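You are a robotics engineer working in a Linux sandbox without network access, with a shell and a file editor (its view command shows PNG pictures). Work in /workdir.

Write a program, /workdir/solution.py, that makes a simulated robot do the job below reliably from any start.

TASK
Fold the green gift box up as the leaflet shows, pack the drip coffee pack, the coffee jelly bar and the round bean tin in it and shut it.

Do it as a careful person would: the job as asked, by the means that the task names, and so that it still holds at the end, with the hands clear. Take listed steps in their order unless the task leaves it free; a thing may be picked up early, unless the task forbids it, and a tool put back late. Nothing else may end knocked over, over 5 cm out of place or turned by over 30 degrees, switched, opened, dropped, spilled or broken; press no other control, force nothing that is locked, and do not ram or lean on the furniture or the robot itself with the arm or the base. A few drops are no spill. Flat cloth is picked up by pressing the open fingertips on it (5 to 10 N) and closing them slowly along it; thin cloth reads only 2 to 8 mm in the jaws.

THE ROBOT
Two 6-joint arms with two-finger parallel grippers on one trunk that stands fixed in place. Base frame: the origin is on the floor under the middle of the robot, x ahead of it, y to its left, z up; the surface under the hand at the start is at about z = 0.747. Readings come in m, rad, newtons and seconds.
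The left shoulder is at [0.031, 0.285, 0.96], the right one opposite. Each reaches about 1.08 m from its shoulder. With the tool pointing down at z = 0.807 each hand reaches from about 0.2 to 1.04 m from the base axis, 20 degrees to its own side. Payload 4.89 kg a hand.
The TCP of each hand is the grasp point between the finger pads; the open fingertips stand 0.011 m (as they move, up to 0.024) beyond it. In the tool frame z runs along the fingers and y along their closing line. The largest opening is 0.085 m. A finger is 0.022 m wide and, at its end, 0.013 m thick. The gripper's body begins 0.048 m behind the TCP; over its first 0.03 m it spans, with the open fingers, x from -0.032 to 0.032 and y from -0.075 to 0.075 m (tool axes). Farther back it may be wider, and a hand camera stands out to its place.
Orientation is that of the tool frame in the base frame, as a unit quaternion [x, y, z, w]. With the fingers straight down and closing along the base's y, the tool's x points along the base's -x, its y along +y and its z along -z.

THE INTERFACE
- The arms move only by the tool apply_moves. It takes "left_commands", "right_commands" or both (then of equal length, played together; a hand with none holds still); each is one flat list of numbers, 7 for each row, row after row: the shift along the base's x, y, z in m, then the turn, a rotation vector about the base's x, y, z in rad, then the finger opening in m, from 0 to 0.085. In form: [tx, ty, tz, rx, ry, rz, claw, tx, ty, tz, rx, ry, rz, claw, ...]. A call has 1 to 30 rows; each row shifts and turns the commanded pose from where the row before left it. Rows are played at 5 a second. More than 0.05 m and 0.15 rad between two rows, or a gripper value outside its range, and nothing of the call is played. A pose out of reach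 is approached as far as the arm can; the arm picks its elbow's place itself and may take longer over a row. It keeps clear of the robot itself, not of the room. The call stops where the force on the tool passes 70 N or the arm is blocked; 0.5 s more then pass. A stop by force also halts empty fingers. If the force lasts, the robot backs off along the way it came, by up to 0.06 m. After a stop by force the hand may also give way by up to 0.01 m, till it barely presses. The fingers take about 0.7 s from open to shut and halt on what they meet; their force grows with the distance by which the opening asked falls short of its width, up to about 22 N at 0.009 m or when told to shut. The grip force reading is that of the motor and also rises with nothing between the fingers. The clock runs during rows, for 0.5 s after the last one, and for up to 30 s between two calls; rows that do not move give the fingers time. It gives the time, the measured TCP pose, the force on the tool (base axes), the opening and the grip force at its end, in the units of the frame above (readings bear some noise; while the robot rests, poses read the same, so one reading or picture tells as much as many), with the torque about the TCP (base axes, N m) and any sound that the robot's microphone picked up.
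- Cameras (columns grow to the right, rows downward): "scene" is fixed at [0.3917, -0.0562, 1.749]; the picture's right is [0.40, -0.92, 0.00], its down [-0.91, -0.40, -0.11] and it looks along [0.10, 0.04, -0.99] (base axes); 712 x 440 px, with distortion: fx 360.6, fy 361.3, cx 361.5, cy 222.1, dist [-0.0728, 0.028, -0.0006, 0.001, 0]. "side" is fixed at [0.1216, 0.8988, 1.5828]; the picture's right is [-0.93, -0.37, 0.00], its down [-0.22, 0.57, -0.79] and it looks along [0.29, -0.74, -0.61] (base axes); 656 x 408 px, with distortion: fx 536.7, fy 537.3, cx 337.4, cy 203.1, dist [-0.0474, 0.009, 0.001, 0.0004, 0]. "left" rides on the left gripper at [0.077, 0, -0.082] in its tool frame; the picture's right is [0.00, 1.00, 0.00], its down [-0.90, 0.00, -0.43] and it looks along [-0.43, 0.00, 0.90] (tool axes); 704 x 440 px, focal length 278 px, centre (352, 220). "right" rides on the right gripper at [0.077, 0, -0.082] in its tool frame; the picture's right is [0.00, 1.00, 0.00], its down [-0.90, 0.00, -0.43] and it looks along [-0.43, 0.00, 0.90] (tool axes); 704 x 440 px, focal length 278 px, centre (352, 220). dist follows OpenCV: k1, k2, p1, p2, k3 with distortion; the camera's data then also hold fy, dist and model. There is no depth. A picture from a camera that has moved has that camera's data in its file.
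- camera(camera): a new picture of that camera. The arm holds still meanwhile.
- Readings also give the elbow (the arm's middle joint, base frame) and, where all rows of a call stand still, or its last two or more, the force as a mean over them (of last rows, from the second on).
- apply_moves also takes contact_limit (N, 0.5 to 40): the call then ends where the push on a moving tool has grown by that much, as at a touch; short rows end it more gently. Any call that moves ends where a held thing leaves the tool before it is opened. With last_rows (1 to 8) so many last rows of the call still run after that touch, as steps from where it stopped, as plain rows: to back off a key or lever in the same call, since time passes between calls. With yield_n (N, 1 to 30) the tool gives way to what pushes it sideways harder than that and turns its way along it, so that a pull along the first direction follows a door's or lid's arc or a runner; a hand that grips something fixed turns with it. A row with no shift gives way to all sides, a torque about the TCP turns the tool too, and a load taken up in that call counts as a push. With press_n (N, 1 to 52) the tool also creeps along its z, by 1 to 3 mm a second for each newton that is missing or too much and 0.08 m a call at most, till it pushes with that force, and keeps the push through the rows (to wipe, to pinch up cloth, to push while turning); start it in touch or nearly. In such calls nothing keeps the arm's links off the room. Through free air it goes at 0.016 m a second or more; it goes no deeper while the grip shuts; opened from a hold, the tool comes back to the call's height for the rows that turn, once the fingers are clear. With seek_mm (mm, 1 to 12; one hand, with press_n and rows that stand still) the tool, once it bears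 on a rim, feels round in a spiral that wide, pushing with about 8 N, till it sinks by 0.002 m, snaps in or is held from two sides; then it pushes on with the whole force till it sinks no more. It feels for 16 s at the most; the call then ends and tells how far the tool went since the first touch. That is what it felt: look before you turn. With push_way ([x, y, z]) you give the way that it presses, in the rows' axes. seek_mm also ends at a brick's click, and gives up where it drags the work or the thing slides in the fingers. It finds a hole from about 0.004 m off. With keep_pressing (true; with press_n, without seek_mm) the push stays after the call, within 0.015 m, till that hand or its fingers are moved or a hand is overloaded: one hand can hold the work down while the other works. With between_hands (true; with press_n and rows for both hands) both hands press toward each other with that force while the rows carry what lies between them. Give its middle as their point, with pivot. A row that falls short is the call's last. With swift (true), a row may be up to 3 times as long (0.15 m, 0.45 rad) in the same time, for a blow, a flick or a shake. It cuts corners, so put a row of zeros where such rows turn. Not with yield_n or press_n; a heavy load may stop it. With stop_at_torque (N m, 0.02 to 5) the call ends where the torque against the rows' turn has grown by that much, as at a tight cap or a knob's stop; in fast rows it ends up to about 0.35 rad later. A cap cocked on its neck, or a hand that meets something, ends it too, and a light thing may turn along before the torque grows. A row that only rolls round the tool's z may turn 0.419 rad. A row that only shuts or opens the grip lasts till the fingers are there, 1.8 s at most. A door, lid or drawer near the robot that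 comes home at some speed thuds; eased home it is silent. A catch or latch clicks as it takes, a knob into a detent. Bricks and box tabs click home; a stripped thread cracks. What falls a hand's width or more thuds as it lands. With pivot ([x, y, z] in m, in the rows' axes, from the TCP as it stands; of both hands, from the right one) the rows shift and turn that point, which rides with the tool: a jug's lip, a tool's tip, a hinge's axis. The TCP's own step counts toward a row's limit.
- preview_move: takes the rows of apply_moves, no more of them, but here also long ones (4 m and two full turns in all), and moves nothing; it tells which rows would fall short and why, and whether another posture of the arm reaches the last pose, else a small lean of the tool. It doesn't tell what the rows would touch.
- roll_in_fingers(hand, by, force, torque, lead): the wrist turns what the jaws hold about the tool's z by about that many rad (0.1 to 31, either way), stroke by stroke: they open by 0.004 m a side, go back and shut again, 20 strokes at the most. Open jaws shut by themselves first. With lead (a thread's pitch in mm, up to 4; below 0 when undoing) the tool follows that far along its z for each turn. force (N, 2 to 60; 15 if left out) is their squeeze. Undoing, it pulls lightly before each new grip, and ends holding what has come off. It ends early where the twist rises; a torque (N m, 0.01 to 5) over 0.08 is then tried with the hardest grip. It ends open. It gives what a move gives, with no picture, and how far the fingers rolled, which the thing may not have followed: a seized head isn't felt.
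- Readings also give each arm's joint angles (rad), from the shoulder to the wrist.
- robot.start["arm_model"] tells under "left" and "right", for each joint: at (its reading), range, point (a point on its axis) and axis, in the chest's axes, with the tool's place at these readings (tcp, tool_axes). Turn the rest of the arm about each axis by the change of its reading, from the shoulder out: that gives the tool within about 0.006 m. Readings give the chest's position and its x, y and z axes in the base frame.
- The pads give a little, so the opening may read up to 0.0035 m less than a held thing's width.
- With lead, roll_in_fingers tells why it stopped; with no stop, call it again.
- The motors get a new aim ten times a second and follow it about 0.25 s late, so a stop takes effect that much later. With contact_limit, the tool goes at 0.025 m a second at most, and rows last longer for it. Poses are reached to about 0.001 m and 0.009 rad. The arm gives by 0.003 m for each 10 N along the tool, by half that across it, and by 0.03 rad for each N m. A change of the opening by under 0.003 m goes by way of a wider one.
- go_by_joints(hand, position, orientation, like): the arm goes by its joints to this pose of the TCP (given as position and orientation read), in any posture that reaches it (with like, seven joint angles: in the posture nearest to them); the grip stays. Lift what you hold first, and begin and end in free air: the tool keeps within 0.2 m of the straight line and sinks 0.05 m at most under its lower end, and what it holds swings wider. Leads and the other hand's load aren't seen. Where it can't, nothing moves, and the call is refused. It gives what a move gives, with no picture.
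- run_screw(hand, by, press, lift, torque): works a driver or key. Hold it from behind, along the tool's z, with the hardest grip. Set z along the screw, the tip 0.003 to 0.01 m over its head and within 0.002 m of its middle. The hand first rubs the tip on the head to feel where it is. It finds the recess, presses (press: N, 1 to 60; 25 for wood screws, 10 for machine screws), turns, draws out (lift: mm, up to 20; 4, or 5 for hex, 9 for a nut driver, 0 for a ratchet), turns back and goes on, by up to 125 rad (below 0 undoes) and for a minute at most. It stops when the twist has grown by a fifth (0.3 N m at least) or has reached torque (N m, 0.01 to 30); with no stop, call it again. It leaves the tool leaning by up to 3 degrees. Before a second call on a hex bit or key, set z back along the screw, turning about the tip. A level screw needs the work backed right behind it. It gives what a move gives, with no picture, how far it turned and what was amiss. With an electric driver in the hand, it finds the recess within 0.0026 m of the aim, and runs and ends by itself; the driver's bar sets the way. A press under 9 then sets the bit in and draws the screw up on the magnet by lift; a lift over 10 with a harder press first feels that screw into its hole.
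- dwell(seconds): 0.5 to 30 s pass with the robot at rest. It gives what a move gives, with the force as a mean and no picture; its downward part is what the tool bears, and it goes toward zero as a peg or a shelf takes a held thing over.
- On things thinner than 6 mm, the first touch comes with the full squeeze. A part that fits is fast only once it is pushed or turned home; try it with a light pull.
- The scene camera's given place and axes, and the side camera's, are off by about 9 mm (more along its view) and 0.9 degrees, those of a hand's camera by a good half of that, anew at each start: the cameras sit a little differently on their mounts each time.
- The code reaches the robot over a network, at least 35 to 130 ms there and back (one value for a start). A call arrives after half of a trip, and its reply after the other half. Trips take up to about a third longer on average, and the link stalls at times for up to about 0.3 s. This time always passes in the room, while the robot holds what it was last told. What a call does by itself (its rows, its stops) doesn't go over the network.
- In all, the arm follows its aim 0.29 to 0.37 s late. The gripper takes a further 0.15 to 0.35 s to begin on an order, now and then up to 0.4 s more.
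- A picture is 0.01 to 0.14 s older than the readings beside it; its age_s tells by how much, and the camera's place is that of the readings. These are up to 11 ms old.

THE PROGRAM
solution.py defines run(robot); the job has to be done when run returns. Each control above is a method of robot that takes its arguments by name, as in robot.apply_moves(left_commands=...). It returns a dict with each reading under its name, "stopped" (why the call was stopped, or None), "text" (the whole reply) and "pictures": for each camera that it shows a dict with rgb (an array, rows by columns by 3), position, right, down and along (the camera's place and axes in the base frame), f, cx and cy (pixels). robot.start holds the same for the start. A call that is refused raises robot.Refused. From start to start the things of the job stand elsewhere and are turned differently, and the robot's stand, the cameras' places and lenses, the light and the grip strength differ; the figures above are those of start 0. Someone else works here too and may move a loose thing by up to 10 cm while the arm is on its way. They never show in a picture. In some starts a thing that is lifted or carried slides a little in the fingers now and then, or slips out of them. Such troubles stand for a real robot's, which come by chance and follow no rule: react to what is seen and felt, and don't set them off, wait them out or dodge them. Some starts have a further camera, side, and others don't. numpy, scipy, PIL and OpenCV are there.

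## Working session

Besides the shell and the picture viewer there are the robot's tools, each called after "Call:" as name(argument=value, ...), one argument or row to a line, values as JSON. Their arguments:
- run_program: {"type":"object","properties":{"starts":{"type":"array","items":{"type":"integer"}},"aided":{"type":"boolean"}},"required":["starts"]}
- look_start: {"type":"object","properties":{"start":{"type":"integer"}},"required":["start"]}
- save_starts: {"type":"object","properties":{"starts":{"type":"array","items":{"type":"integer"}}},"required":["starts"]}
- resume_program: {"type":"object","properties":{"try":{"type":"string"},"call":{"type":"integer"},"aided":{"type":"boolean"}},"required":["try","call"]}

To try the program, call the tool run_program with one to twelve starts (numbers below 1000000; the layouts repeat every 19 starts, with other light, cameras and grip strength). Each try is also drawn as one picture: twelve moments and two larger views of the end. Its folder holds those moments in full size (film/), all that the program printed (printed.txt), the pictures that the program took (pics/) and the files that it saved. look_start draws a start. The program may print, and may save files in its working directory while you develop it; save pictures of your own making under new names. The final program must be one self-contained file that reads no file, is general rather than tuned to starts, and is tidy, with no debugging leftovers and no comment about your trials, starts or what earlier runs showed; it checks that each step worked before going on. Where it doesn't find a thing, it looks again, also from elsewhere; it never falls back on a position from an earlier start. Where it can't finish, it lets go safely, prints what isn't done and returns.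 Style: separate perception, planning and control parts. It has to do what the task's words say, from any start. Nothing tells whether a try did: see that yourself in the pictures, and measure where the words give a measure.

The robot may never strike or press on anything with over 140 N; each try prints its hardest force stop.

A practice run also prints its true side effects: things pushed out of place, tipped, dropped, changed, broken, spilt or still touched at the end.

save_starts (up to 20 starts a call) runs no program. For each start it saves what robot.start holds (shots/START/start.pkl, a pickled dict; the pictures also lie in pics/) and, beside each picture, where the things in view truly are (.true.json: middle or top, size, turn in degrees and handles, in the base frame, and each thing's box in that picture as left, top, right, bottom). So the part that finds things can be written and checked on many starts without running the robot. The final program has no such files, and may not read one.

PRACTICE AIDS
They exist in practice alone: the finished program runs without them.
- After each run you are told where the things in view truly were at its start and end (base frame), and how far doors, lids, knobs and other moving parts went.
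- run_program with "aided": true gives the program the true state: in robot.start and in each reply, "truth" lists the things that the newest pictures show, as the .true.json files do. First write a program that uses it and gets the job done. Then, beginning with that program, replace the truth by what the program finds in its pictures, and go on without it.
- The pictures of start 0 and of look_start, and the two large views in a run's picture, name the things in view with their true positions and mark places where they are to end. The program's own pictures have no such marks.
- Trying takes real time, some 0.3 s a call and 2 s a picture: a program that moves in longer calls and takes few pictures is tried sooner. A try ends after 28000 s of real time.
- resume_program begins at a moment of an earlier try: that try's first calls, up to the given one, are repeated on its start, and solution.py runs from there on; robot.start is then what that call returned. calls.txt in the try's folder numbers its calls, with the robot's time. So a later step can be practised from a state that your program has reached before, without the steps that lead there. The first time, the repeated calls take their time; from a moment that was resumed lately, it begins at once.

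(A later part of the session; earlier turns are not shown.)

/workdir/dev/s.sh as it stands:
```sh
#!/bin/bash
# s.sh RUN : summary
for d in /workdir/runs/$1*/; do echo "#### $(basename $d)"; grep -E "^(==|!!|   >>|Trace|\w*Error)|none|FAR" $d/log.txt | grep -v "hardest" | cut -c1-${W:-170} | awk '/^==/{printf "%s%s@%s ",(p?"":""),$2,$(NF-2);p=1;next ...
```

Call:
run_program(
  starts=[9,10,11,12,16,17],
  aided=true,
)

```text
start 9: the program ran to its end; ended at 774 s after 507 calls; force stops 0; side effects: none; picture: runs/046_start9/film.png
truly, at the start (base frame, m): green gift box middle [0.751, -0.028, 0.748], turned -83.0 degrees; drip coffee pack middle [0.823, 0.254, 0.758], turned -75.0 degrees; green gift box inside top [0.755, -0.027, 0.749], turned -83.0 degrees; coffee jelly bar middle [0.685, 0.322, 0.757], turned 58.0 degrees; round bean tin middle [0.788, -0.318, 0.758], turned 115.0 degrees; green gift box right front ear middle [0.679, -0.151, 0.748], turned to -0.0 degrees (shut 90.0, open 0.0); green gift box front wall middle [0.664, -0.039, 0.748], turned to 0.0 degrees (shut 90.0, open 0.0); green gift box left front ear middle [0.651, 0.074, 0.748], turned to -0.0 degrees (shut 90.0, open 0.0); green gift box left inner wall middle [0.727, 0.162, 0.748], turned to 0.0 degrees (shut 90.0, open 0.0); green gift box right wall top middle [0.771, -0.184, 0.748], turned to 0.0 degrees (shut 90.0, open 0.0); green gift box right outer wall middle [0.766, -0.15, 0.748], turned to -0.0 degrees (shut 90.0, open 0.0); green gift box right inner wall middle [0.775, -0.217, 0.748], turned to 0.0 degrees (shut 90.0, open 0.0); green gift box left wall top middle [0.731, 0.128, 0.748], turned to 0.0 degrees (shut 90.0, open 0.0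); green gift box left outer wall middle [0.736, 0.094, 0.748], turned to -0.0 degrees (shut 90.0, open 0.0); green gift box right back ear middle [0.851, -0.129, 0.748], turned to 0.0 degrees (shut 90.0, open 0.0); green gift box left back ear middle [0.823, 0.095, 0.748], turned to 0.0 degrees (shut 90.0, open 0.0)
truly, at the end (base frame, m): green gift box middle [0.637, 0.07, 0.748], turned -92.0 degrees; drip coffee pack middle [0.637, 0.121, 0.76], turned -3.0 degrees; green gift box inside top [0.641, 0.069, 0.749], turned -92.0 degrees; coffee jelly bar middle [0.633, 0.006, 0.759], turned -2.0 degrees; green gift box left wall top middle [0.64, 0.158, 0.812], turned to 88.4 degrees (shut 90.0, open 0.0); green gift box right wall top middle [0.633, -0.019, 0.812], turned to 88.3 degrees (shut 90.0, open 0.0); green gift box left lid wing middle [0.641, 0.152, 0.788], turned to 89.0 degrees (shut 90.0, open 0.0); green gift box left outer wall middle [0.64, 0.16, 0.78], turned to 89.6 degrees (shut 90.0, open 0.0); green gift box right lid wing middle [0.634, -0.013, 0.788], turned to 89.0 degrees (shut 90.0, open 0.0); green gift box left inner wall middle [0.64, 0.155, 0.781], turned to 90.9 degrees (shut 90.0, open 0.0); green gift box left front ear middle [0.608, 0.159, 0.779], turned to 89.5 degrees (shut 90.0, open 0.0); green gift box right outer wall middle [0.633, -0.021, 0.78], turned to 89.6 degrees (shut 90.0, open 0.0); green gift box left back ear middle [0.672, 0.157, 0.779], turned to 89.5 degrees (shut 90.0, open 0.0); green gift box right inner wall middle [0.633, -0.016, 0.781], turned to 91.0 degrees (shut 90.0, open 0.0); green gift box right front ear middle [0.601, -0.018, 0.779], turned to 89.5 degrees (shut 90.0, open 0.0); green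 gift box lid middle [0.639, 0.069, 0.813], turned to 90.4 degrees (shut 90.0, open 0.0)
truly, parts that move: green gift box right front ear turns from 90 (shut) to 0 (open) degrees: -0 at the start, -0 to 139.5 on the way, 89.5 at the end; green gift box front wall turns from 90 (shut) to 0 (open) degrees: 0 at the start, -23.1 to 136.8 on the way, 88.8 at the end; green gift box left front ear turns from 90 (shut) to 0 (open) degrees: -0 at the start, -0 to 131.7 on the way, 89.5 at the end; green gift box left inner wall turns from 90 (shut) to 0 (open) degrees: 0 at the start, 0 to 97 on the way, 90.9 at the end; green gift box right wall top turns from 90 (shut) to 0 (open) degrees: 0 at the start, 0 to 103.8 on the way, 88.3 at the end; green gift box right outer wall turns from 90 (shut) to 0 (open) degrees: -0 at the start, -0.5 to 90.6 on the way, 89.6 at the end; green gift box right inner wall turns from 90 (shut) to 0 (open) degrees: 0 at the start, 0 to 96.4 on the way, 91 at the end; green gift box left wall top turns from 90 (shut) to 0 (open) degrees: 0 at the start, 0 to 103.1 on the way, 88.4 at the end
END

start 10: the program ran to its end; ended at 731 s after 486 calls; force stops 0; side effects: none; picture: runs/046_start10/film.png
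truly, at the start (base frame, m): green gift box middle [0.677, -0.052, 0.748], turned -98.0 degrees; drip coffee pack middle [0.665, 0.262, 0.758], turned 97.0 degrees; green gift box inside top [0.681, -0.052, 0.749], turned -98.0 degrees; coffee jelly bar middle [0.722, 0.346, 0.757], turned -180.0 degrees; round bean tin middle [0.62, -0.37, 0.758], turned -73.0 degrees; green gift box left front ear middle [0.608, 0.073, 0.748], turned to -0.0 degrees (shut 90.0, open 0.0); green gift box left inner wall middle [0.705, 0.138, 0.748], turned to 0.0 degrees (shut 90.0, open 0.0); green gift box right inner wall middle [0.649, -0.241, 0.748], turned to 0.0 degrees (shut 90.0, open 0.0); green gift box left wall top middle [0.7, 0.104, 0.748], turned to 0.0 degrees (shut 90.0, open 0.0); green gift box right wall top middle [0.654, -0.207, 0.748], turned to 0.0 degrees (shut 90.0, open 0.0); green gift box left outer wall middle [0.695, 0.07, 0.748], turned to -0.0 degrees (shut 90.0, open 0.0); green gift box right back ear middle [0.746, -0.176, 0.748], turned to 0.0 degrees (shut 90.0, open 0.0); green gift box right outer wall middle [0.659, -0.173, 0.748], turned to -0.0 degrees (shut 90.0, open 0.0); green gift box right lid wing middle [0.836, -0.183, 0.748], turned to 0.0 degrees (shut 90.0, open 0.0); green gift box right front ear middle [0.575, -0.151, 0.748], turned to -0.0 degrees (shut 90.0, open 0.0); green gift box front wall middle [0.59, -0.039, 0.748], turned to 0.0 degrees (shut 90.0, open 0.0)
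truly, at the end (base frame, m): green gift box middle [0.651, 0.058, 0.748], turned -88.0 degrees; drip coffee pack middle [0.642, 0.11, 0.76], turned -176.0 degrees; green gift box inside top [0.655, 0.059, 0.749], turned -88.0 degrees; coffee jelly bar middle [0.654, 0.0, 0.759], turned -177.0 degrees; round bean tin middle [0.652, 0.049, 0.76], turned -74.0 degrees; green gift box right wall top middle [0.654, -0.03, 0.812], turned to 88.3 degrees (shut 90.0, open 0.0); green gift box left wall top middle [0.647, 0.147, 0.812], turned to 88.5 degrees (shut 90.0, open 0.0); green gift box right lid wing middle [0.656, -0.024, 0.788], turned to 89.0 degrees (shut 90.0, open 0.0); green gift box right outer wall middle [0.654, -0.033, 0.78], turned to 89.6 degrees (shut 90.0, open 0.0); green gift box left lid wing middle [0.649, 0.141, 0.788], turned to 89.0 degrees (shut 90.0, open 0.0); green gift box right inner wall middle [0.654, -0.027, 0.781], turned to 91.0 degrees (shut 90.0, open 0.0); green gift box right front ear middle [0.622, -0.032, 0.779], turned to 89.5 degrees (shut 90.0, open 0.0); green gift box left outer wall middle [0.647, 0.149, 0.78], turned to 89.6 degrees (shut 90.0, open 0.0); green gift box right back ear middle [0.686, -0.029, 0.779], turned to 89.5 degrees (shut 90.0, open 0.0); green gift box left inner wall middle [0.647, 0.144, 0.781], turned to 90.9 degrees (shut 90.0, open 0.0); green gift box left back ear middle [0.679, 0.148, 0.779], turned to 89.5 degrees (shut 90.0, open 0.0)
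truly, parts that move: green gift box left front ear turns from 90 (shut) to 0 (open) degrees: -0 at the start, -0.2 to 134.5 on the way, 89.5 at the end; green gift box left inner wall turns from 90 (shut) to 0 (open) degrees: 0 at the start, 0 to 96.5 on the way, 90.9 at the end; green gift box right inner wall turns from 90 (shut) to 0 (open) degrees: 0 at the start, 0 to 96.9 on the way, 91 at the end; green gift box left wall top turns from 90 (shut) to 0 (open) degrees: 0 at the start, 0 to 102 on the way, 88.5 at the end; green gift box right wall top turns from 90 (shut) to 0 (open) degrees: 0 at the start, 0 to 100.5 on the way, 88.3 at the end; green gift box left outer wall turns from 90 (shut) to 0 (open) degrees: -0 at the start, -0 to 90.3 on the way, 89.6 at the end; green gift box right back ear turns from 90 (shut) to 0 (open) degrees: 0 at the start, 0 to 137.6 on the way, 89.5 at the end; green gift box right outer wall turns from 90 (shut) to 0 (open) degrees: -0 at the start, -0 to 90.5 on the way, 89.6 at the end
END

start 11: the program ran to its end; ended at 670 s after 439 calls; force stops 0; side effects: none; picture: runs/046_start11/film.png
truly, at the start (base frame, m): green gift box middle [0.502, 0.049, 0.748], turned -98.0 degrees; drip coffee pack middle [0.675, 0.519, 0.758], turned 150.0 degrees; green gift box inside top [0.506, 0.048, 0.749], turned -98.0 degrees; coffee jelly bar middle [0.648, 0.375, 0.757], turned -29.0 degrees; round bean tin middle [0.498, -0.275, 0.758], turned -62.0 degrees; green gift box right back ear middle [0.572, -0.075, 0.748], turned to 0.0 degrees (shut 90.0, open 0.0); green gift box right lid wing middle [0.662, -0.08, 0.748], turned to 0.0 degrees (shut 90.0, open 0.0); green gift box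 right wall top middle [0.481, -0.107, 0.748], turned to 0.0 degrees (shut 90.0, open 0.0); green gift box right inner wall middle [0.476, -0.14, 0.748], turned to 0.0 degrees (shut 90.0, open 0.0); green gift box right outer wall middle [0.485, -0.073, 0.748], turned to -0.0 degrees (shut 90.0, open 0.0); green gift box back wall middle [0.589, 0.037, 0.748], turned to -0.0 degrees (shut 90.0, open 0.0); green gift box lid middle [0.675, 0.026, 0.748], turned to -0.0 degrees (shut 90.0, open 0.0); green gift box tuck flap middle [0.758, 0.014, 0.748], turned to -0.0 degrees (shut 90.0, open 0.0); green gift box right front ear middle [0.401, -0.052, 0.748], turned to -0.0 degrees (shut 90.0, open 0.0); green gift box left inner wall middle [0.527, 0.238, 0.748], turned to 0.0 degrees (shut 90.0, open 0.0); green gift box left wall top middle [0.523, 0.205, 0.748], turned to 0.0 degrees (shut 90.0, open 0.0)
truly, at the end (base frame, m): green gift box middle [0.548, 0.064, 0.748], turned -92.0 degrees; drip coffee pack middle [0.548, 0.116, 0.76], turned 176.0 degrees; green gift box inside top [0.552, 0.064, 0.749], turned -92.0 degrees; coffee jelly bar middle [0.555, 0.003, 0.759], turned 0.0 degrees; round bean tin middle [0.546, 0.055, 0.76], turned -68.0 degrees; green gift box right wall top middle [0.545, -0.024, 0.812], turned to 88.7 degrees (shut 90.0, open 0.0); green gift box left wall top middle [0.55, 0.153, 0.812], turned to 88.1 degrees (shut 90.0, open 0.0); green gift box right lid wing middle [0.546, -0.019, 0.789], turned to 89.0 degrees (shut 90.0, open 0.0); green gift box left lid wing middle [0.551, 0.147, 0.789], turned to 89.0 degrees (shut 90.0, open 0.0); green gift box right outer wall middle [0.545, -0.027, 0.78], turned to 89.6 degrees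 (shut 90.0, open 0.0); green gift box left outer wall middle [0.55, 0.155, 0.78], turned to 89.6 degrees (shut 90.0, open 0.0); green gift box right inner wall middle [0.545, -0.022, 0.781], turned to 90.7 degrees (shut 90.0, open 0.0); green gift box right back ear middle [0.577, -0.025, 0.779], turned to 89.5 degrees (shut 90.0, open 0.0); green gift box left inner wall middle [0.55, 0.15, 0.781], turned to 91.3 degrees (shut 90.0, open 0.0); green gift box right front ear middle [0.513, -0.023, 0.779], turned to 89.5 degrees (shut 90.0, open 0.0); green gift box left front ear middle [0.518, 0.154, 0.779], turned to 89.5 degrees (shut 90.0, open 0.0)
truly, parts that move: green gift box right back ear turns from 90 (shut) to 0 (open) degrees: 0 at the start, 0 to 135.1 on the way, 89.5 at the end; green gift box right lid wing turns from 90 (shut) to 0 (open) degrees: 0 at the start, -10.5 to 93.8 on the way, 89 at the end; green gift box right wall top turns from 90 (shut) to 0 (open) degrees: 0 at the start, 0 to 102.8 on the way, 88.7 at the end; green gift box right inner wall turns from 90 (shut) to 0 (open) degrees: 0 at the start, 0 to 95.7 on the way, 90.7 at the end; green gift box right outer wall turns from 90 (shut) to 0 (open) degrees: -0 at the start, -0 to 90.3 on the way, 89.6 at the end; green gift box back wall turns from 90 (shut) to 0 (open) degrees: -0 at the start, -0.1 to 133.7 on the way, 89.3 at the end; green gift box lid turns from 90 (shut) to 0 (open) degrees: -0 at the start, -8.6 to 89.7 on the way, 89.6 at the end; green gift box tuck flap turns from 90 (shut) to 0 (open) degrees: -0 at the start, -0.2 to 141.2 on the way, 89.7 at the end
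END

start 12: the program ran to its end; ended at 718 s after 474 calls; force stops 0; side effects: none; picture: runs/046_start12/film.png
truly, at the start (base frame, m): green gift box middle [0.662, 0.08, 0.748], turned -96.0 degrees; drip coffee pack middle [0.75, 0.351, 0.758], turned -55.0 degrees; green gift box inside top [0.666, 0.08, 0.749], turned -96.0 degrees; coffee jelly bar middle [0.854, 0.253, 0.757], turned 98.0 degrees; round bean tin middle [0.706, -0.396, 0.758], turned 154.0 degrees; green gift box left front ear middle [0.588, 0.202, 0.748], turned to -0.0 degrees (shut 90.0, open 0.0); green gift box right inner wall middle [0.642, -0.11, 0.748], turned to 0.0 degrees (shut 90.0, open 0.0); green gift box left inner wall middle [0.683, 0.27, 0.748], turned to 0.0 degrees (shut 90.0, open 0.0); green gift box left wall top middle [0.679, 0.236, 0.748], turned to 0.0 degrees (shut 90.0, open 0.0); green gift box right wall top middle [0.645, -0.076, 0.748], turned to 0.0 degrees (shut 90.0, open 0.0); green gift box left outer wall middle [0.675, 0.202, 0.748], turned to -0.0 degrees (shut 90.0, open 0.0); green gift box right outer wall middle [0.649, -0.042, 0.748], turned to -0.0 degrees (shut 90.0, open 0.0); green gift box right back ear middle [0.736, -0.042, 0.748], turned to 0.0 degrees (shut 90.0, open 0.0); green gift box front wall middle [0.575, 0.089, 0.748], turned to 0.0 degrees (shut 90.0, open 0.0); green gift box right front ear middle [0.564, -0.023, 0.748], turned to -0.0 degrees (shut 90.0, open 0.0); green gift box left back ear middle [0.76, 0.183, 0.748], turned to 0.0 degrees (shut 90.0, open 0.0)
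truly, at the end (base frame, m): green gift box middle [0.612, 0.07, 0.748], turned -95.0 degrees; drip coffee pack middle [0.616, 0.121, 0.76], turned -6.0 degrees; green gift box inside top [0.616, 0.069, 0.749], turned -95.0 degrees; coffee jelly bar middle [0.605, 0.01, 0.759], turned 174.0 degrees; green gift box left wall top middle [0.62, 0.158, 0.812], turned to 88.5 degrees (shut 90.0, open 0.0); green gift box right wall top middle [0.603, -0.019, 0.812], turned to 89.3 degrees (shut 90.0, open 0.0); green gift box left lid wing middle [0.619, 0.152, 0.788], turned to 89.0 degrees (shut 90.0, open 0.0); green gift box right lid wing middle [0.603, -0.013, 0.788], turned to 89.0 degrees (shut 90.0, open 0.0); green gift box left outer wall middle [0.621, 0.16, 0.78], turned to 89.6 degrees (shut 90.0, open 0.0); green gift box right outer wall middle [0.603, -0.021, 0.78], turned to 89.6 degrees (shut 90.0, open 0.0); green gift box left front ear middle [0.589, 0.161, 0.779], turned to 89.5 degrees (shut 90.0, open 0.0); green gift box left inner wall middle [0.62, 0.155, 0.781], turned to 90.9 degrees (shut 90.0, open 0.0); green gift box right back ear middle [0.634, -0.022, 0.778], turned to 89.5 degrees (shut 90.0, open 0.0); green gift box right inner wall middle [0.604, -0.016, 0.781], turned to 90.0 degrees (shut 90.0, open 0.0); green gift box left back ear middle [0.651, 0.155, 0.778], turned to 89.5 degrees (shut 90.0, open 0.0); green gift box right front ear middle [0.572, -0.016, 0.779], turned to 89.5 degrees (shut 90.0, open 0.0)
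truly, parts that move: green gift box left front ear turns from 90 (shut) to 0 (open) degrees: -0 at the start, -0 to 134.2 on the way, 89.5 at the end; green gift box right inner wall turns from 90 (shut) to 0 (open) degrees: 0 at the start, 0 to 94.1 on the way, 90 at the end; green gift box left inner wall turns from 90 (shut) to 0 (open) degrees: 0 at the start, 0 to 93.7 on the way, 90.9 at the end; green gift box left wall top turns from 90 (shut) to 0 (open) degrees: 0 at the start, 0 to 102.6 on the way, 88.5 at the end; green gift box right wall top turns from 90 (shut) to 0 (open) degrees: 0 at the start, 0 to 103.2 on the way, 89.3 at the end; green gift box left outer wall turns from 90 (shut) to 0 (open) degrees: -0 at the start, -0.5 to 91.3 on the way, 89.6 at the end; green gift box right outer wall turns from 90 (shut) to 0 (open) degrees: -0 at the start, -0.4 to 91.9 on the way, 89.6 at the end; green gift box right back ear turns from 90 (shut) to 0 (open) degrees: 0 at the start, 0 to 139.6 on the way, 89.5 at the end
END

start 16: the program ran to its end; ended at 742 s after 492 calls; force stops 0; side effects: none; picture: runs/046_start16/film.png
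truly, at the start (base frame, m): green gift box middle [0.596, 0.024, 0.748], turned -112.0 degrees; drip coffee pack middle [0.554, 0.315, 0.758], turned -90.0 degrees; green gift box inside top [0.6, 0.022, 0.749], turned -112.0 degrees; coffee jelly bar middle [0.682, 0.266, 0.758], turned -71.0 degrees; round bean tin middle [0.526, -0.252, 0.758], turned -167.0 degrees; green gift box right inner wall middle [0.525, -0.154, 0.748], turned to 0.0 degrees (shut 90.0, open 0.0); green gift box right wall top middle [0.538, -0.122, 0.748], turned to 0.0 degrees (shut 90.0, open 0.0); green gift box right outer wall middle [0.55, -0.09, 0.748], turned to -0.0 degrees (shut 90.0, open 0.0); green gift box right back ear middle [0.634, -0.114, 0.748], turned to 0.0 degrees (shut 90.0, open 0.0); green gift box right front ear middle [0.474, -0.049, 0.748], turned to -0.0 degrees (shut 90.0, open 0.0); green gift box left front ear middle [0.559, 0.161, 0.748], turned to -0.0 degrees (shut 90.0, open 0.0); green gift box right lid wing middle [0.72, -0.141, 0.748], turned to 0.0 degrees (shut 90.0, open 0.0); green gift box left inner wall middle [0.668, 0.201, 0.748], turned to -0.0 degrees (shut 90.0, open 0.0); green gift box left wall top middle [0.655, 0.17, 0.748], turned to -0.0 degrees (shut 90.0, open 0.0); green gift box back wall middle [0.678, -0.009, 0.748], turned to -0.0 degrees (shut 90.0, open 0.0); green gift box left outer wall middle [0.642, 0.138, 0.748], turned to -0.0 degrees (shut 90.0, open 0.0)
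truly, at the end (base frame, m): green gift box middle [0.592, 0.066, 0.748], turned -94.0 degrees; drip coffee pack middle [0.6, 0.118, 0.76], turned -5.0 degrees; green gift box inside top [0.596, 0.065, 0.749], turned -94.0 degrees; coffee jelly bar middle [0.586, 0.008, 0.759], turned -5.0 degrees; round bean tin middle [0.592, 0.057, 0.76], turned -175.0 degrees; green gift box right wall top middle [0.586, -0.023, 0.812], turned to 88.3 degrees (shut 90.0, open 0.0); green gift box left wall top middle [0.597, 0.154, 0.812], turned to 88.8 degrees (shut 90.0, open 0.0); green gift box right lid wing middle [0.587, -0.017, 0.788], turned to 89.0 degrees (shut 90.0, open 0.0); green gift box right outer wall middle [0.586, -0.025, 0.78], turned to 89.6 degrees (shut 90.0, open 0.0); green gift box left lid wing middle [0.598, 0.148, 0.788], turned to 89.0 degrees (shut 90.0, open 0.0); green gift box right inner wall middle [0.586, -0.02, 0.781], turned to 91.1 degrees (shut 90.0, open 0.0); green gift box right back ear middle [0.618, -0.025, 0.779], turned to 89.5 degrees (shut 90.0, open 0.0); green gift box left outer wall middle [0.597, 0.157, 0.78], turned to 89.6 degrees (shut 90.0, open 0.0); green gift box left inner wall middle [0.597, 0.151, 0.781], turned to 90.5 degrees (shut 90.0, open 0.0); green gift box left front ear middle [0.566, 0.156, 0.779], turned to 89.5 degrees (shut 90.0, open 0.0); green gift box right front ear middle [0.554, -0.021, 0.779], turned to 89.5 degrees (shut 90.0, open 0.0)
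truly, parts that move: green gift box right inner wall turns from 90 (shut) to 0 (open) degrees: 0 at the start, 0 to 105.9 on the way, 91.1 at the end; green gift box right wall top turns from 90 (shut) to 0 (open) degrees: 0 at the start, 0 to 102 on the way, 88.3 at the end; green gift box right outer wall turns from 90 (shut) to 0 (open) degrees: -0 at the start, -0 to 90.4 on the way, 89.6 at the end; green gift box right back ear turns from 90 (shut) to 0 (open) degrees: 0 at the start, 0 to 140 on the way, 89.5 at the end; green gift box right front ear turns from 90 (shut) to 0 (open) degrees: -0 at the start, -0 to 131.7 on the way, 89.5 at the end; green gift box left front ear turns from 90 (shut) to 0 (open) degrees: -0 at the start, -0 to 133.6 on the way, 89.5 at the end; green gift box right lid wing turns from 90 (shut) to 0 (open) degrees: 0 at the start, -10.3 to 93 on the way, 89 at the end; green gift box left inner wall turns from 90 (shut) to 0 (open) degrees: -0 at the start, -0 to 95.3 on the way, 90.5 at the end
END

start 17: the program ran to its end; ended at 783 s after 518 calls; force stops 0; side effects: none; picture: runs/046_start17/film.png
truly, at the start (base frame, m): green gift box middle [0.613, 0.08, 0.748], turned -75.0 degrees; drip coffee pack middle [0.589, 0.318, 0.76], turned -12.0 degrees; green gift box inside top [0.617, 0.081, 0.749], turned -75.0 degrees; coffee jelly bar middle [0.783, 0.147, 0.759], turned -175.0 degrees; round bean tin middle [0.597, -0.225, 0.758], turned 21.0 degrees; green gift box right front ear middle [0.559, -0.052, 0.748], turned to -0.0 degrees (shut 90.0, open 0.0); green gift box right inner wall middle [0.663, -0.105, 0.748], turned to -0.0 degrees (shut 90.0, open 0.0); green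 gift box right wall top middle [0.654, -0.072, 0.748], turned to -0.0 degrees (shut 90.0, open 0.0); green gift box right outer wall middle [0.645, -0.039, 0.748], turned to -0.0 degrees (shut 90.0, open 0.0); green gift box left inner wall middle [0.563, 0.264, 0.748], turned to -0.0 degrees (shut 90.0, open 0.0); green gift box front wall middle [0.528, 0.057, 0.748], turned to -0.0 degrees (shut 90.0, open 0.0); green gift box left wall top middle [0.572, 0.232, 0.748], turned to -0.0 degrees (shut 90.0, open 0.0); green gift box left outer wall middle [0.581, 0.199, 0.748], turned to 0.0 degrees (shut 90.0, open 0.0); green gift box right back ear middle [0.726, -0.007, 0.748], turned to 0.0 degrees (shut 90.0, open 0.0); green gift box left front ear middle [0.5, 0.167, 0.748], turned to -0.0 degrees (shut 90.0, open 0.0); green gift box left back ear middle [0.667, 0.212, 0.748], turned to 0.0 degrees (shut 90.0, open 0.0)
truly, at the end (base frame, m): green gift box middle [0.581, 0.072, 0.748], turned -91.0 degrees; drip coffee pack middle [0.577, 0.123, 0.76], turned 0.0 degrees; green gift box inside top [0.585, 0.072, 0.749], turned -91.0 degrees; coffee jelly bar middle [0.58, 0.012, 0.759], turned -180.0 degrees; round bean tin middle [0.58, 0.062, 0.76], turned 19.0 degrees; green gift box left wall top middle [0.582, 0.16, 0.812], turned to 88.4 degrees (shut 90.0, open 0.0); green gift box right wall top middle [0.58, -0.017, 0.812], turned to 88.9 degrees (shut 90.0, open 0.0); green gift box left lid wing middle [0.582, 0.155, 0.789], turned to 89.0 degrees (shut 90.0, open 0.0); green gift box right lid wing middle [0.579, -0.011, 0.789], turned to 89.0 degrees (shut 90.0, open 0.0); green gift box left outer wall middle [0.582, 0.163, 0.78], turned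 to 89.6 degrees (shut 90.0, open 0.0); green gift box right outer wall middle [0.58, -0.019, 0.78], turned to 89.6 degrees (shut 90.0, open 0.0); green gift box left inner wall middle [0.582, 0.158, 0.781], turned to 91.0 degrees (shut 90.0, open 0.0); green gift box left front ear middle [0.551, 0.161, 0.779], turned to 89.5 degrees (shut 90.0, open 0.0); green gift box right inner wall middle [0.58, -0.014, 0.781], turned to 90.5 degrees (shut 90.0, open 0.0); green gift box left back ear middle [0.614, 0.16, 0.778], turned to 89.5 degrees (shut 90.0, open 0.0); green gift box right back ear middle [0.611, -0.017, 0.778], turned to 89.5 degrees (shut 90.0, open 0.0)
truly, parts that move: green gift box right front ear turns from 90 (shut) to 0 (open) degrees: -0 at the start, -0 to 136.6 on the way, 89.5 at the end; green gift box right inner wall turns from 90 (shut) to 0 (open) degrees: -0 at the start, -0 to 95 on the way, 90.5 at the end; green gift box right wall top turns from 90 (shut) to 0 (open) degrees: -0 at the start, -0 to 103.2 on the way, 88.9 at the end; green gift box right outer wall turns from 90 (shut) to 0 (open) degrees: -0 at the start, -0.5 to 91.3 on the way, 89.6 at the end; green gift box left inner wall turns from 90 (shut) to 0 (open) degrees: -0 at the start, -0 to 106.8 on the way, 91 at the end; green gift box front wall turns from 90 (shut) to 0 (open) degrees: -0 at the start, -25.1 to 136.8 on the way, 88.9 at the end; green gift box left wall top turns from 90 (shut) to 0 (open) degrees: -0 at the start, -0 to 103.6 on the way, 88.4 at the end; green gift box left outer wall turns from 90 (shut) to 0 (open) degrees: 0 at the start, -0.5 to 91.7 on the way, 89.6 at the end
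END
```

```bash
cd /workdir; cp -r src /workdir/dev/src_046; sed -i 's/grep -v "hardest"/grep -vE "hardest|left the tool|heard: click|GOOD.*none"/' dev/s.sh; dev/s.sh 046; for s in 9 10 11 12 16 17; do echo "s$s $(grep -E 'clamp_lid|fold_tuck' runs/046_start$s/log.txt | grep -oE 'L\[[^]]*\]w[45][0-9.]+|tu=[0-9]+|li=[0-9]+' | tr '\n' ' ') | $(sed -n '/^== 16/,$p' runs/046_start$s/log.txt | grep -oE 'R\[[^]]*\]w[0-9.]+ .*(li|tu)=.*|LOOK.*' | cut -c1-100| tr '\n' '|')"; done
```

```text
#### 046_start10
0@0 1@15 2@58 3@114 4@134 5@169 6@193 7@221 8@236 9@261 10@299 11@332 12@332 13@370 14@408 15@438 16@474 end@486 
#### 046_start11
0@0 1@15 2@18 3@61 4@81 5@116 6@140 7@168 8@183 9@208 10@247 11@280 12@280 13@318 14@361 15@391 16@427 end@439 
#### 046_start12
0@0 1@15 2@58 3@101 4@121 5@156 6@180 7@208 8@223 9@248 10@286 11@320 12@320 13@358 14@396 15@426 16@462 end@474 
#### 046_start16
0@0 1@15 2@78 3@121 4@141 5@176 6@200 7@228 8@243 9@268 10@306 11@338 12@338 13@376 14@414 15@444 16@480 end@492 
#### 046_start17
0@0 1@15 2@78 3@121 
!! Trying again: the blank did not arrive.
4@165 5@200 6@224 7@252 8@267 9@292 10@330 11@364 12@364 13@402 14@440 15@470 16@506 end@518 
#### 046_start9
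0@0 1@15 2@58 3@101 4@121 5@156 6@180 7@208 8@223 9@248 10@286 11@319 12@319 
   >> heard: thud
13@386 14@424 15@454 16@495 end@507 
s9 li=38 L[2,1,2]w58.4 tu=135 tu=93  | R[1,0,2]w45.3 li=68 lw=89 rw=89 tu=103|R[-2,0,1]w0.0 li=90 tu=89|LOOK 507 look:1098<shut_lid:1577 ag0.87 d0.3 e(3.0,-1.2,-0.4) lfe=83/90 rb=97/88 lb=95/88 li=97/90 l|
s10 li=33 tu=133 tu=99 tu=97  | R[1,0,1]w43.5 x=651 li=67 rw=88 tu=109 cof=(642,110,13,-176,0) jel=(654,0,12,-177,0) bea=(652,49,13,|R[0,0,1]w59.8 li=65 tu=102|R[0,-1,1]w0.0 li=91 lw=89 tu=88|LOOK 486 look:1098<shut_lid:1577 ag0.94 d0.3 e(0.9,-0.2,0.1) lb=95/88 rw=78/89 li=92/91 lw=76/89 tu=|
s11 L[0,1,0]w57.6 tu=141 tu=96  | R[0,-1,2]w45.2 tu=106 lw=89|R[0,0,-1]w60.2 tu=103|R[0,0,1]w0.0 tu=90|LOOK 439 look:1098<shut_lid:1577 ag0.97 d0.3 e(1.7,0.3,-0.3) rbe=82/90 rw=88/89 li=92/90 tu=87/90 lw|
s12 L[0,1,0]w56.8 tu=139 tu=98  | R[-1,0,2]w44.7 y=70 li=66 lw=89 rw=89 tu=105 cof=(616,121,13,-6,0)|R[-1,1,1]w0.0 li=89 tu=91|LOOK 474 look:1098<shut_lid:1577 ag0.92 d0.2 e(0.9,-0.9,-0.3) lfe=81/90 li=85/89 lw=88/89 rw=88/89 t|
s16 L[1,1,0]w57.8 tu=140 tu=96 li=36  | R[1,0,1]w45.0 rw=89 li=68 lw=89 tu=105 jel=(586,8,12,-5,0)|R[0,0,0]w60.9 tu=102|R[0,0,1]w0.0 li=90 tu=89|LOOK 492 look:1098<shut_lid:1577 ag0.93 d0.2 e(2.3,-0.5,-0.8) lfe=79/90 rw=88/89 lbe=81/90 li=85/90 |
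s17 L[2,0,0]w56.8 tu=137 tu=95  | R[0,1,2]w45.2 y=72 li=66 lw=89 rw=89 tu=105 cof=(577,123,13,0,0) jel=(580,12,12,-180,0)|R[-1,0,-1]w60.1 tu=103|R[-2,0,1]w0.0 li=89 tu=91|LOOK 518 look:1098<shut_lid:1577 ag0.81 d0.2 e(1.3,-0.4,-0.4) li=85/89 lw=88/89 rw=88/89 tu=92/91|
```

View /workdir/runs/046_start17/film.png

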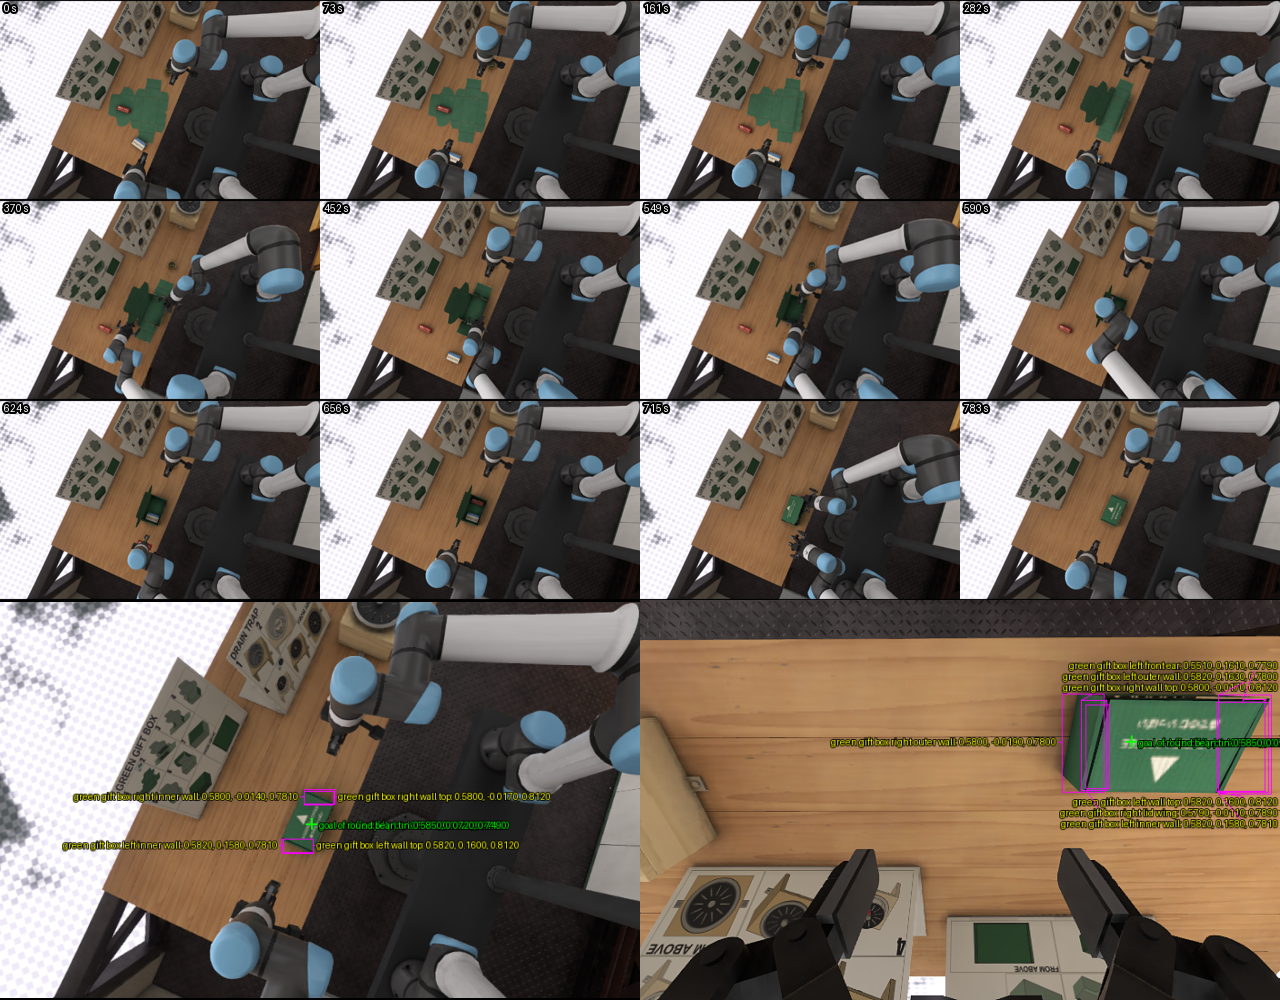

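```bash
cd /workdir; wc -l src/*.py; cat src/00_head.py src/10_model.py
```

```text
   98 src/00_head.py
  167 src/10_model.py
  349 src/20_vision.py
  295 src/30_plan.py
  106 src/40_control.py
  566 src/50_job.py
   13 src/60_run.py
 1594 total
"""Fold the green gift box as its leaflet shows, pack the three coffee goods in it and shut it.

The file has six parts: geometry, models of the things, perception, planning, control and the job.
Lengths are in m and angles in degrees. The box's own frame lies on the table under the middle of
its floor: u points to the lid, v to the left and z up.
"""
import itertools
import re
from contextlib import suppress
from dataclasses import dataclass, field, replace
from functools import partial

import cv2
import numpy as np
from scipy.spatial.transform import Rotation

# ======================================================================================
# Geometry
# ======================================================================================

TABLE = 0.747
TIP = 0.024                     # the shut fingertips stand this far beyond the TCP
U, V, Z = np.eye(3)
HANDS = ("left", "right")
SIDE = {"left": 1, "right": -1}
OTHER = {"left": "right", "right": "left"}


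def vec(*parts):
    return np.array(parts, float)


def unit(way):
    return np.asarray(way, float) / np.linalg.norm(way)


def sin(angle):
    return np.sin(np.radians(angle))


def cos(angle):
    return np.cos(np.radians(angle))


def wrap(angle, period=360):
    return (angle + period / 2) % period - period / 2


def turn(axis, angle):
    return Rotation.from_rotvec(unit(axis) * np.radians(angle))


def facing(fingers, camera):
    """The tool's orientation with its fingers along one way and its camera toward another."""
    z = unit(fingers)
    x = unit(camera - z * np.dot(camera, z))
    return Rotation.from_matrix(np.column_stack([x, np.cross(z, x), z]))


DOWN = facing(-Z, -U)


def finger_length(width):
    """How far the fingertips stand beyond the TCP at this opening."""
    return float(np.interp(width, [0.02, 0.04, 0.06, 0.085], [TIP, 0.0225, 0.019, 0.011]))


@dataclass(frozen=True)
class Pose:
    """A hand: the place of its fingertips if they were shut, its orientation and its opening."""
    tip: np.ndarray
    rot: Rotation
    width: float = 0.0

    @property
    def tcp(self):
        return self.tip - self.rot.apply(TIP * Z)

    @property
    def heading(self):
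        """The turn about the vertical, counted from the pose DOWN."""
        x, y, z, w = (self.rot * DOWN.inv()).as_quat()
        return wrap(2 * np.degrees(np.arctan2(z, w)))

    def shifted(self, shift):
        return replace(self, tip=self.tip + shift)

    def opened(self, width):
        return replace(self, width=width)

    def turned(self, rotation, centre):
        return Pose(centre + rotation.apply(self.tip - centre), rotation * self.rot, self.width)

    def toward(self, goal, share):
        swing = Rotation.from_rotvec((goal.rot * self.rot.inv()).as_rotvec() * share)
        return Pose(self.tip + (goal.tip - self.tip) * share, swing * self.rot, goal.width)


# ======================================================================================
# Models of the things
# ======================================================================================

HALF_CARD = 0.00075
FLOOR_U, FLOOR_V = 0.056, 0.0905        # the floor's creases
EAR_V = 0.0885                          # the ears' creases
FRONT_U = 0.1195                        # the front wall's free edge
LID_U, TUCK_U = 0.12, 0.23              # the creases of the lid and the tuck flap
WING_V, WING_DEPTH = 0.0825, 0.056      # the wings' creases, and how far a folded wing reaches from the lid's back
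EAR_TOP = 0.064                         # the height of the ears once the walls stand


def mirrored(outline, along_u=1, along_v=1):
    return [(u * along_u, v * along_v) for u, v in outline]


def both_sides(outline):
    return outline + mirrored(outline, 1, -1)[::-1]


def strip(start, end, half_start, half_end):
    return [(-half_start, start), (half_start, start), (half_end, end), (-half_end, end)]


def cut_pattern():
    """The blank. Panel name -> (parent, a point on its crease, the crease's axis, its outline)."""
    ear = [(0.058, EAR_V), (0.058, 0.135), (0.061, 0.139), (0.1018, 0.139), (0.1165, 0.114), (0.1172, EAR_V)]
    wing = [(0.1225, WING_V), (0.125, 0.096), (0.134, 0.110), (0.1475, 0.1228), (0.169, 0.137), (0.204, 0.137),
            (0.2248, WING_V)]
    front = [(-FLOOR_U, EAR_V), (-FRONT_U, EAR_V), (-FRONT_U, 0.012), (-0.1095, 0.007)]
    tuck = [(TUCK_U, 0.0775), (0.267, 0.0775), (0.2778, 0.0742), (0.2847, 0.0665), (0.287, 0.056)]
    panels = {
        "floor": (None, 0 * U, U, both_sides([(-FLOOR_U, FLOOR_V), (FLOOR_U, FLOOR_V)])),
        "front": ("floor", -FLOOR_U * U, V, both_sides(front)),
        "back": ("floor", FLOOR_U * U, -V, both_sides([(FLOOR_U, EAR_V), (LID_U, EAR_V)])),
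        "lid": ("back", LID_U * U, -V, both_sides([(LID_U, WING_V), (TUCK_U, WING_V)])),
        "tuck": ("lid", TUCK_U * U, -V, both_sides(tuck)),
    }
    for side, s in SIDE.items():
        for name, parent, crease, outline in (
                ("front ear", "front", EAR_V, mirrored(ear, -1)),
                ("back ear", "back", EAR_V, ear),
                ("wing", "lid", WING_V, wing),
                ("outer", "floor", FLOOR_V, strip(FLOOR_V, 0.1545, 0.056, 0.056)),
                ("bridge", f"{side} outer", 0.1545, strip(0.1545, 0.1595, 0.053, 0.053)),
                ("inner", f"{side} bridge", 0.1595, strip(0.1595, 0.2212, 0.053, 0.0505))):
            panels[f"{side} {name}"] = (parent, s * crease * V, s * U, mirrored(outline, 1, s))
    return {name: (*joint, np.array([(u, v, 0) for u, v in outline])) for name, (*joint, outline) in panels.items()}


PANELS = cut_pattern()
PLACE = ("x", "y", "yaw")


def turn_matrix(axis, angle):
    return cv2.Rodrigues(axis * np.radians(angle))[0]


@dataclass(frozen=True)
class Placed:
    """A frame that lies on the table."""
    x: float = 0.0
    y: float = 0.0
    yaw: float = 0.0

    @property
    def centre(self):
        return vec(self.x, self.y, TABLE)

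    def way(self, *parts):
        return turn_matrix(Z, self.yaw) @ vec(*parts)

    def point(self, *parts):
        return self.centre + self.way(*parts)

    def local(self, points):
        return (points - self.centre) @ turn_matrix(Z, self.yaw)

    def hand(self, point, rot, width=0.0, finger=None):
        """The pose that has the fingertips at a point of this frame: the middle between them, or
        the inner edge of the one that lies on the side `finger`."""
        tip = np.asarray(point, float)
        if finger is not None:
            closing = rot.apply(V)
            tip = tip - closing * np.sign(closing @ finger) * width / 2
        tip = tip + rot.apply(Z) * (TIP - finger_length(width))
        return Pose(self.point(*tip), turn(Z, self.yaw) * rot, width)

    def value(self, name):
        return getattr(self, name)

    def changed(self, values):
        return replace(self, **values)


@dataclass(frozen=True)
class Box(Placed):
    """The box with the angle of each fold; a fold that is not named lies flat."""
    folds: dict = field(default_factory=dict)

    def value(self, name):
        return getattr(self, name) if name in PLACE else self.folds.get(name, 0.0)

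    def changed(self, values):
        place = {name: value for name, value in values.items() if name in PLACE}
        folds = {name: value for name, value in values.items() if name not in PLACE}
        return replace(self, **place, folds={**self.folds, **folds})

    def frames(self):
        """Panel name -> the rotation and shift that take it from the flat blank to its place."""
        frames = {None: (np.eye(3), HALF_CARD * Z)}
        for name, (parent, crease, axis, _) in PANELS.items():
            rot, shift = frames[parent]
            fold = turn_matrix(axis, self.value(name))
            frames[name] = (rot @ fold, rot @ (crease - fold @ crease) + shift)
        return frames

    def faces(self, eye=None):
        """The panels' outlines in the base frame; with `eye`, those of the sides seen from there."""
        frames, yaw, faces = self.frames(), turn_matrix(Z, self.yaw), []
        for name, (*_, outline) in PANELS.items():
            rot, shift = yaw @ frames[name][0], yaw @ frames[name][1] + self.centre
            corners = outline @ rot.T + shift
            if eye is not None:
                corners = corners + rot[:, 2] * HALF_CARD * np.sign(rot[:, 2] @ (eye - corners[0]))
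            faces.append(corners)
        return faces


@dataclass(frozen=True)
class Kind:
    """One of the goods: its size, and the colours that it is known by."""
    name: str
    length: float
    width: float
    height: float
    mark: str
    body: str

    @property
    def is_round(self):
        return self.length == self.width


DRIP = Kind("drip coffee pack", 0.085, 0.052, 0.022, "blue", "pale")
JELLY = Kind("coffee jelly bar", 0.090, 0.032, 0.020, "red", "red")
TIN = Kind("round bean tin", 0.055, 0.055, 0.022, "gold", "dark")
GOODS = (DRIP, JELLY, TIN)


@dataclass(frozen=True)
class Good(Placed):
    """One of the goods, with its length along its own u."""
    kind: Kind = None

    def faces(self, eye=None):
        if self.kind.is_round:
            outline = [(cos(angle), sin(angle), 0) for angle in range(0, 360, 30)]
        else:
            outline = [(1, 1, 0), (-1, 1, 0), (-1, -1, 0), (1, -1, 0)]
        foot = (np.array(outline) * vec(self.kind.length, self.kind.width, 0) / 2) @ turn_matrix(Z, self.yaw).T
        foot = foot + self.centre
        top = foot + self.kind.height * Z
        return [top] + [np.array([foot[i - 1], foot[i], top[i], top[i - 1]]) for i in range(len(foot))]
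```

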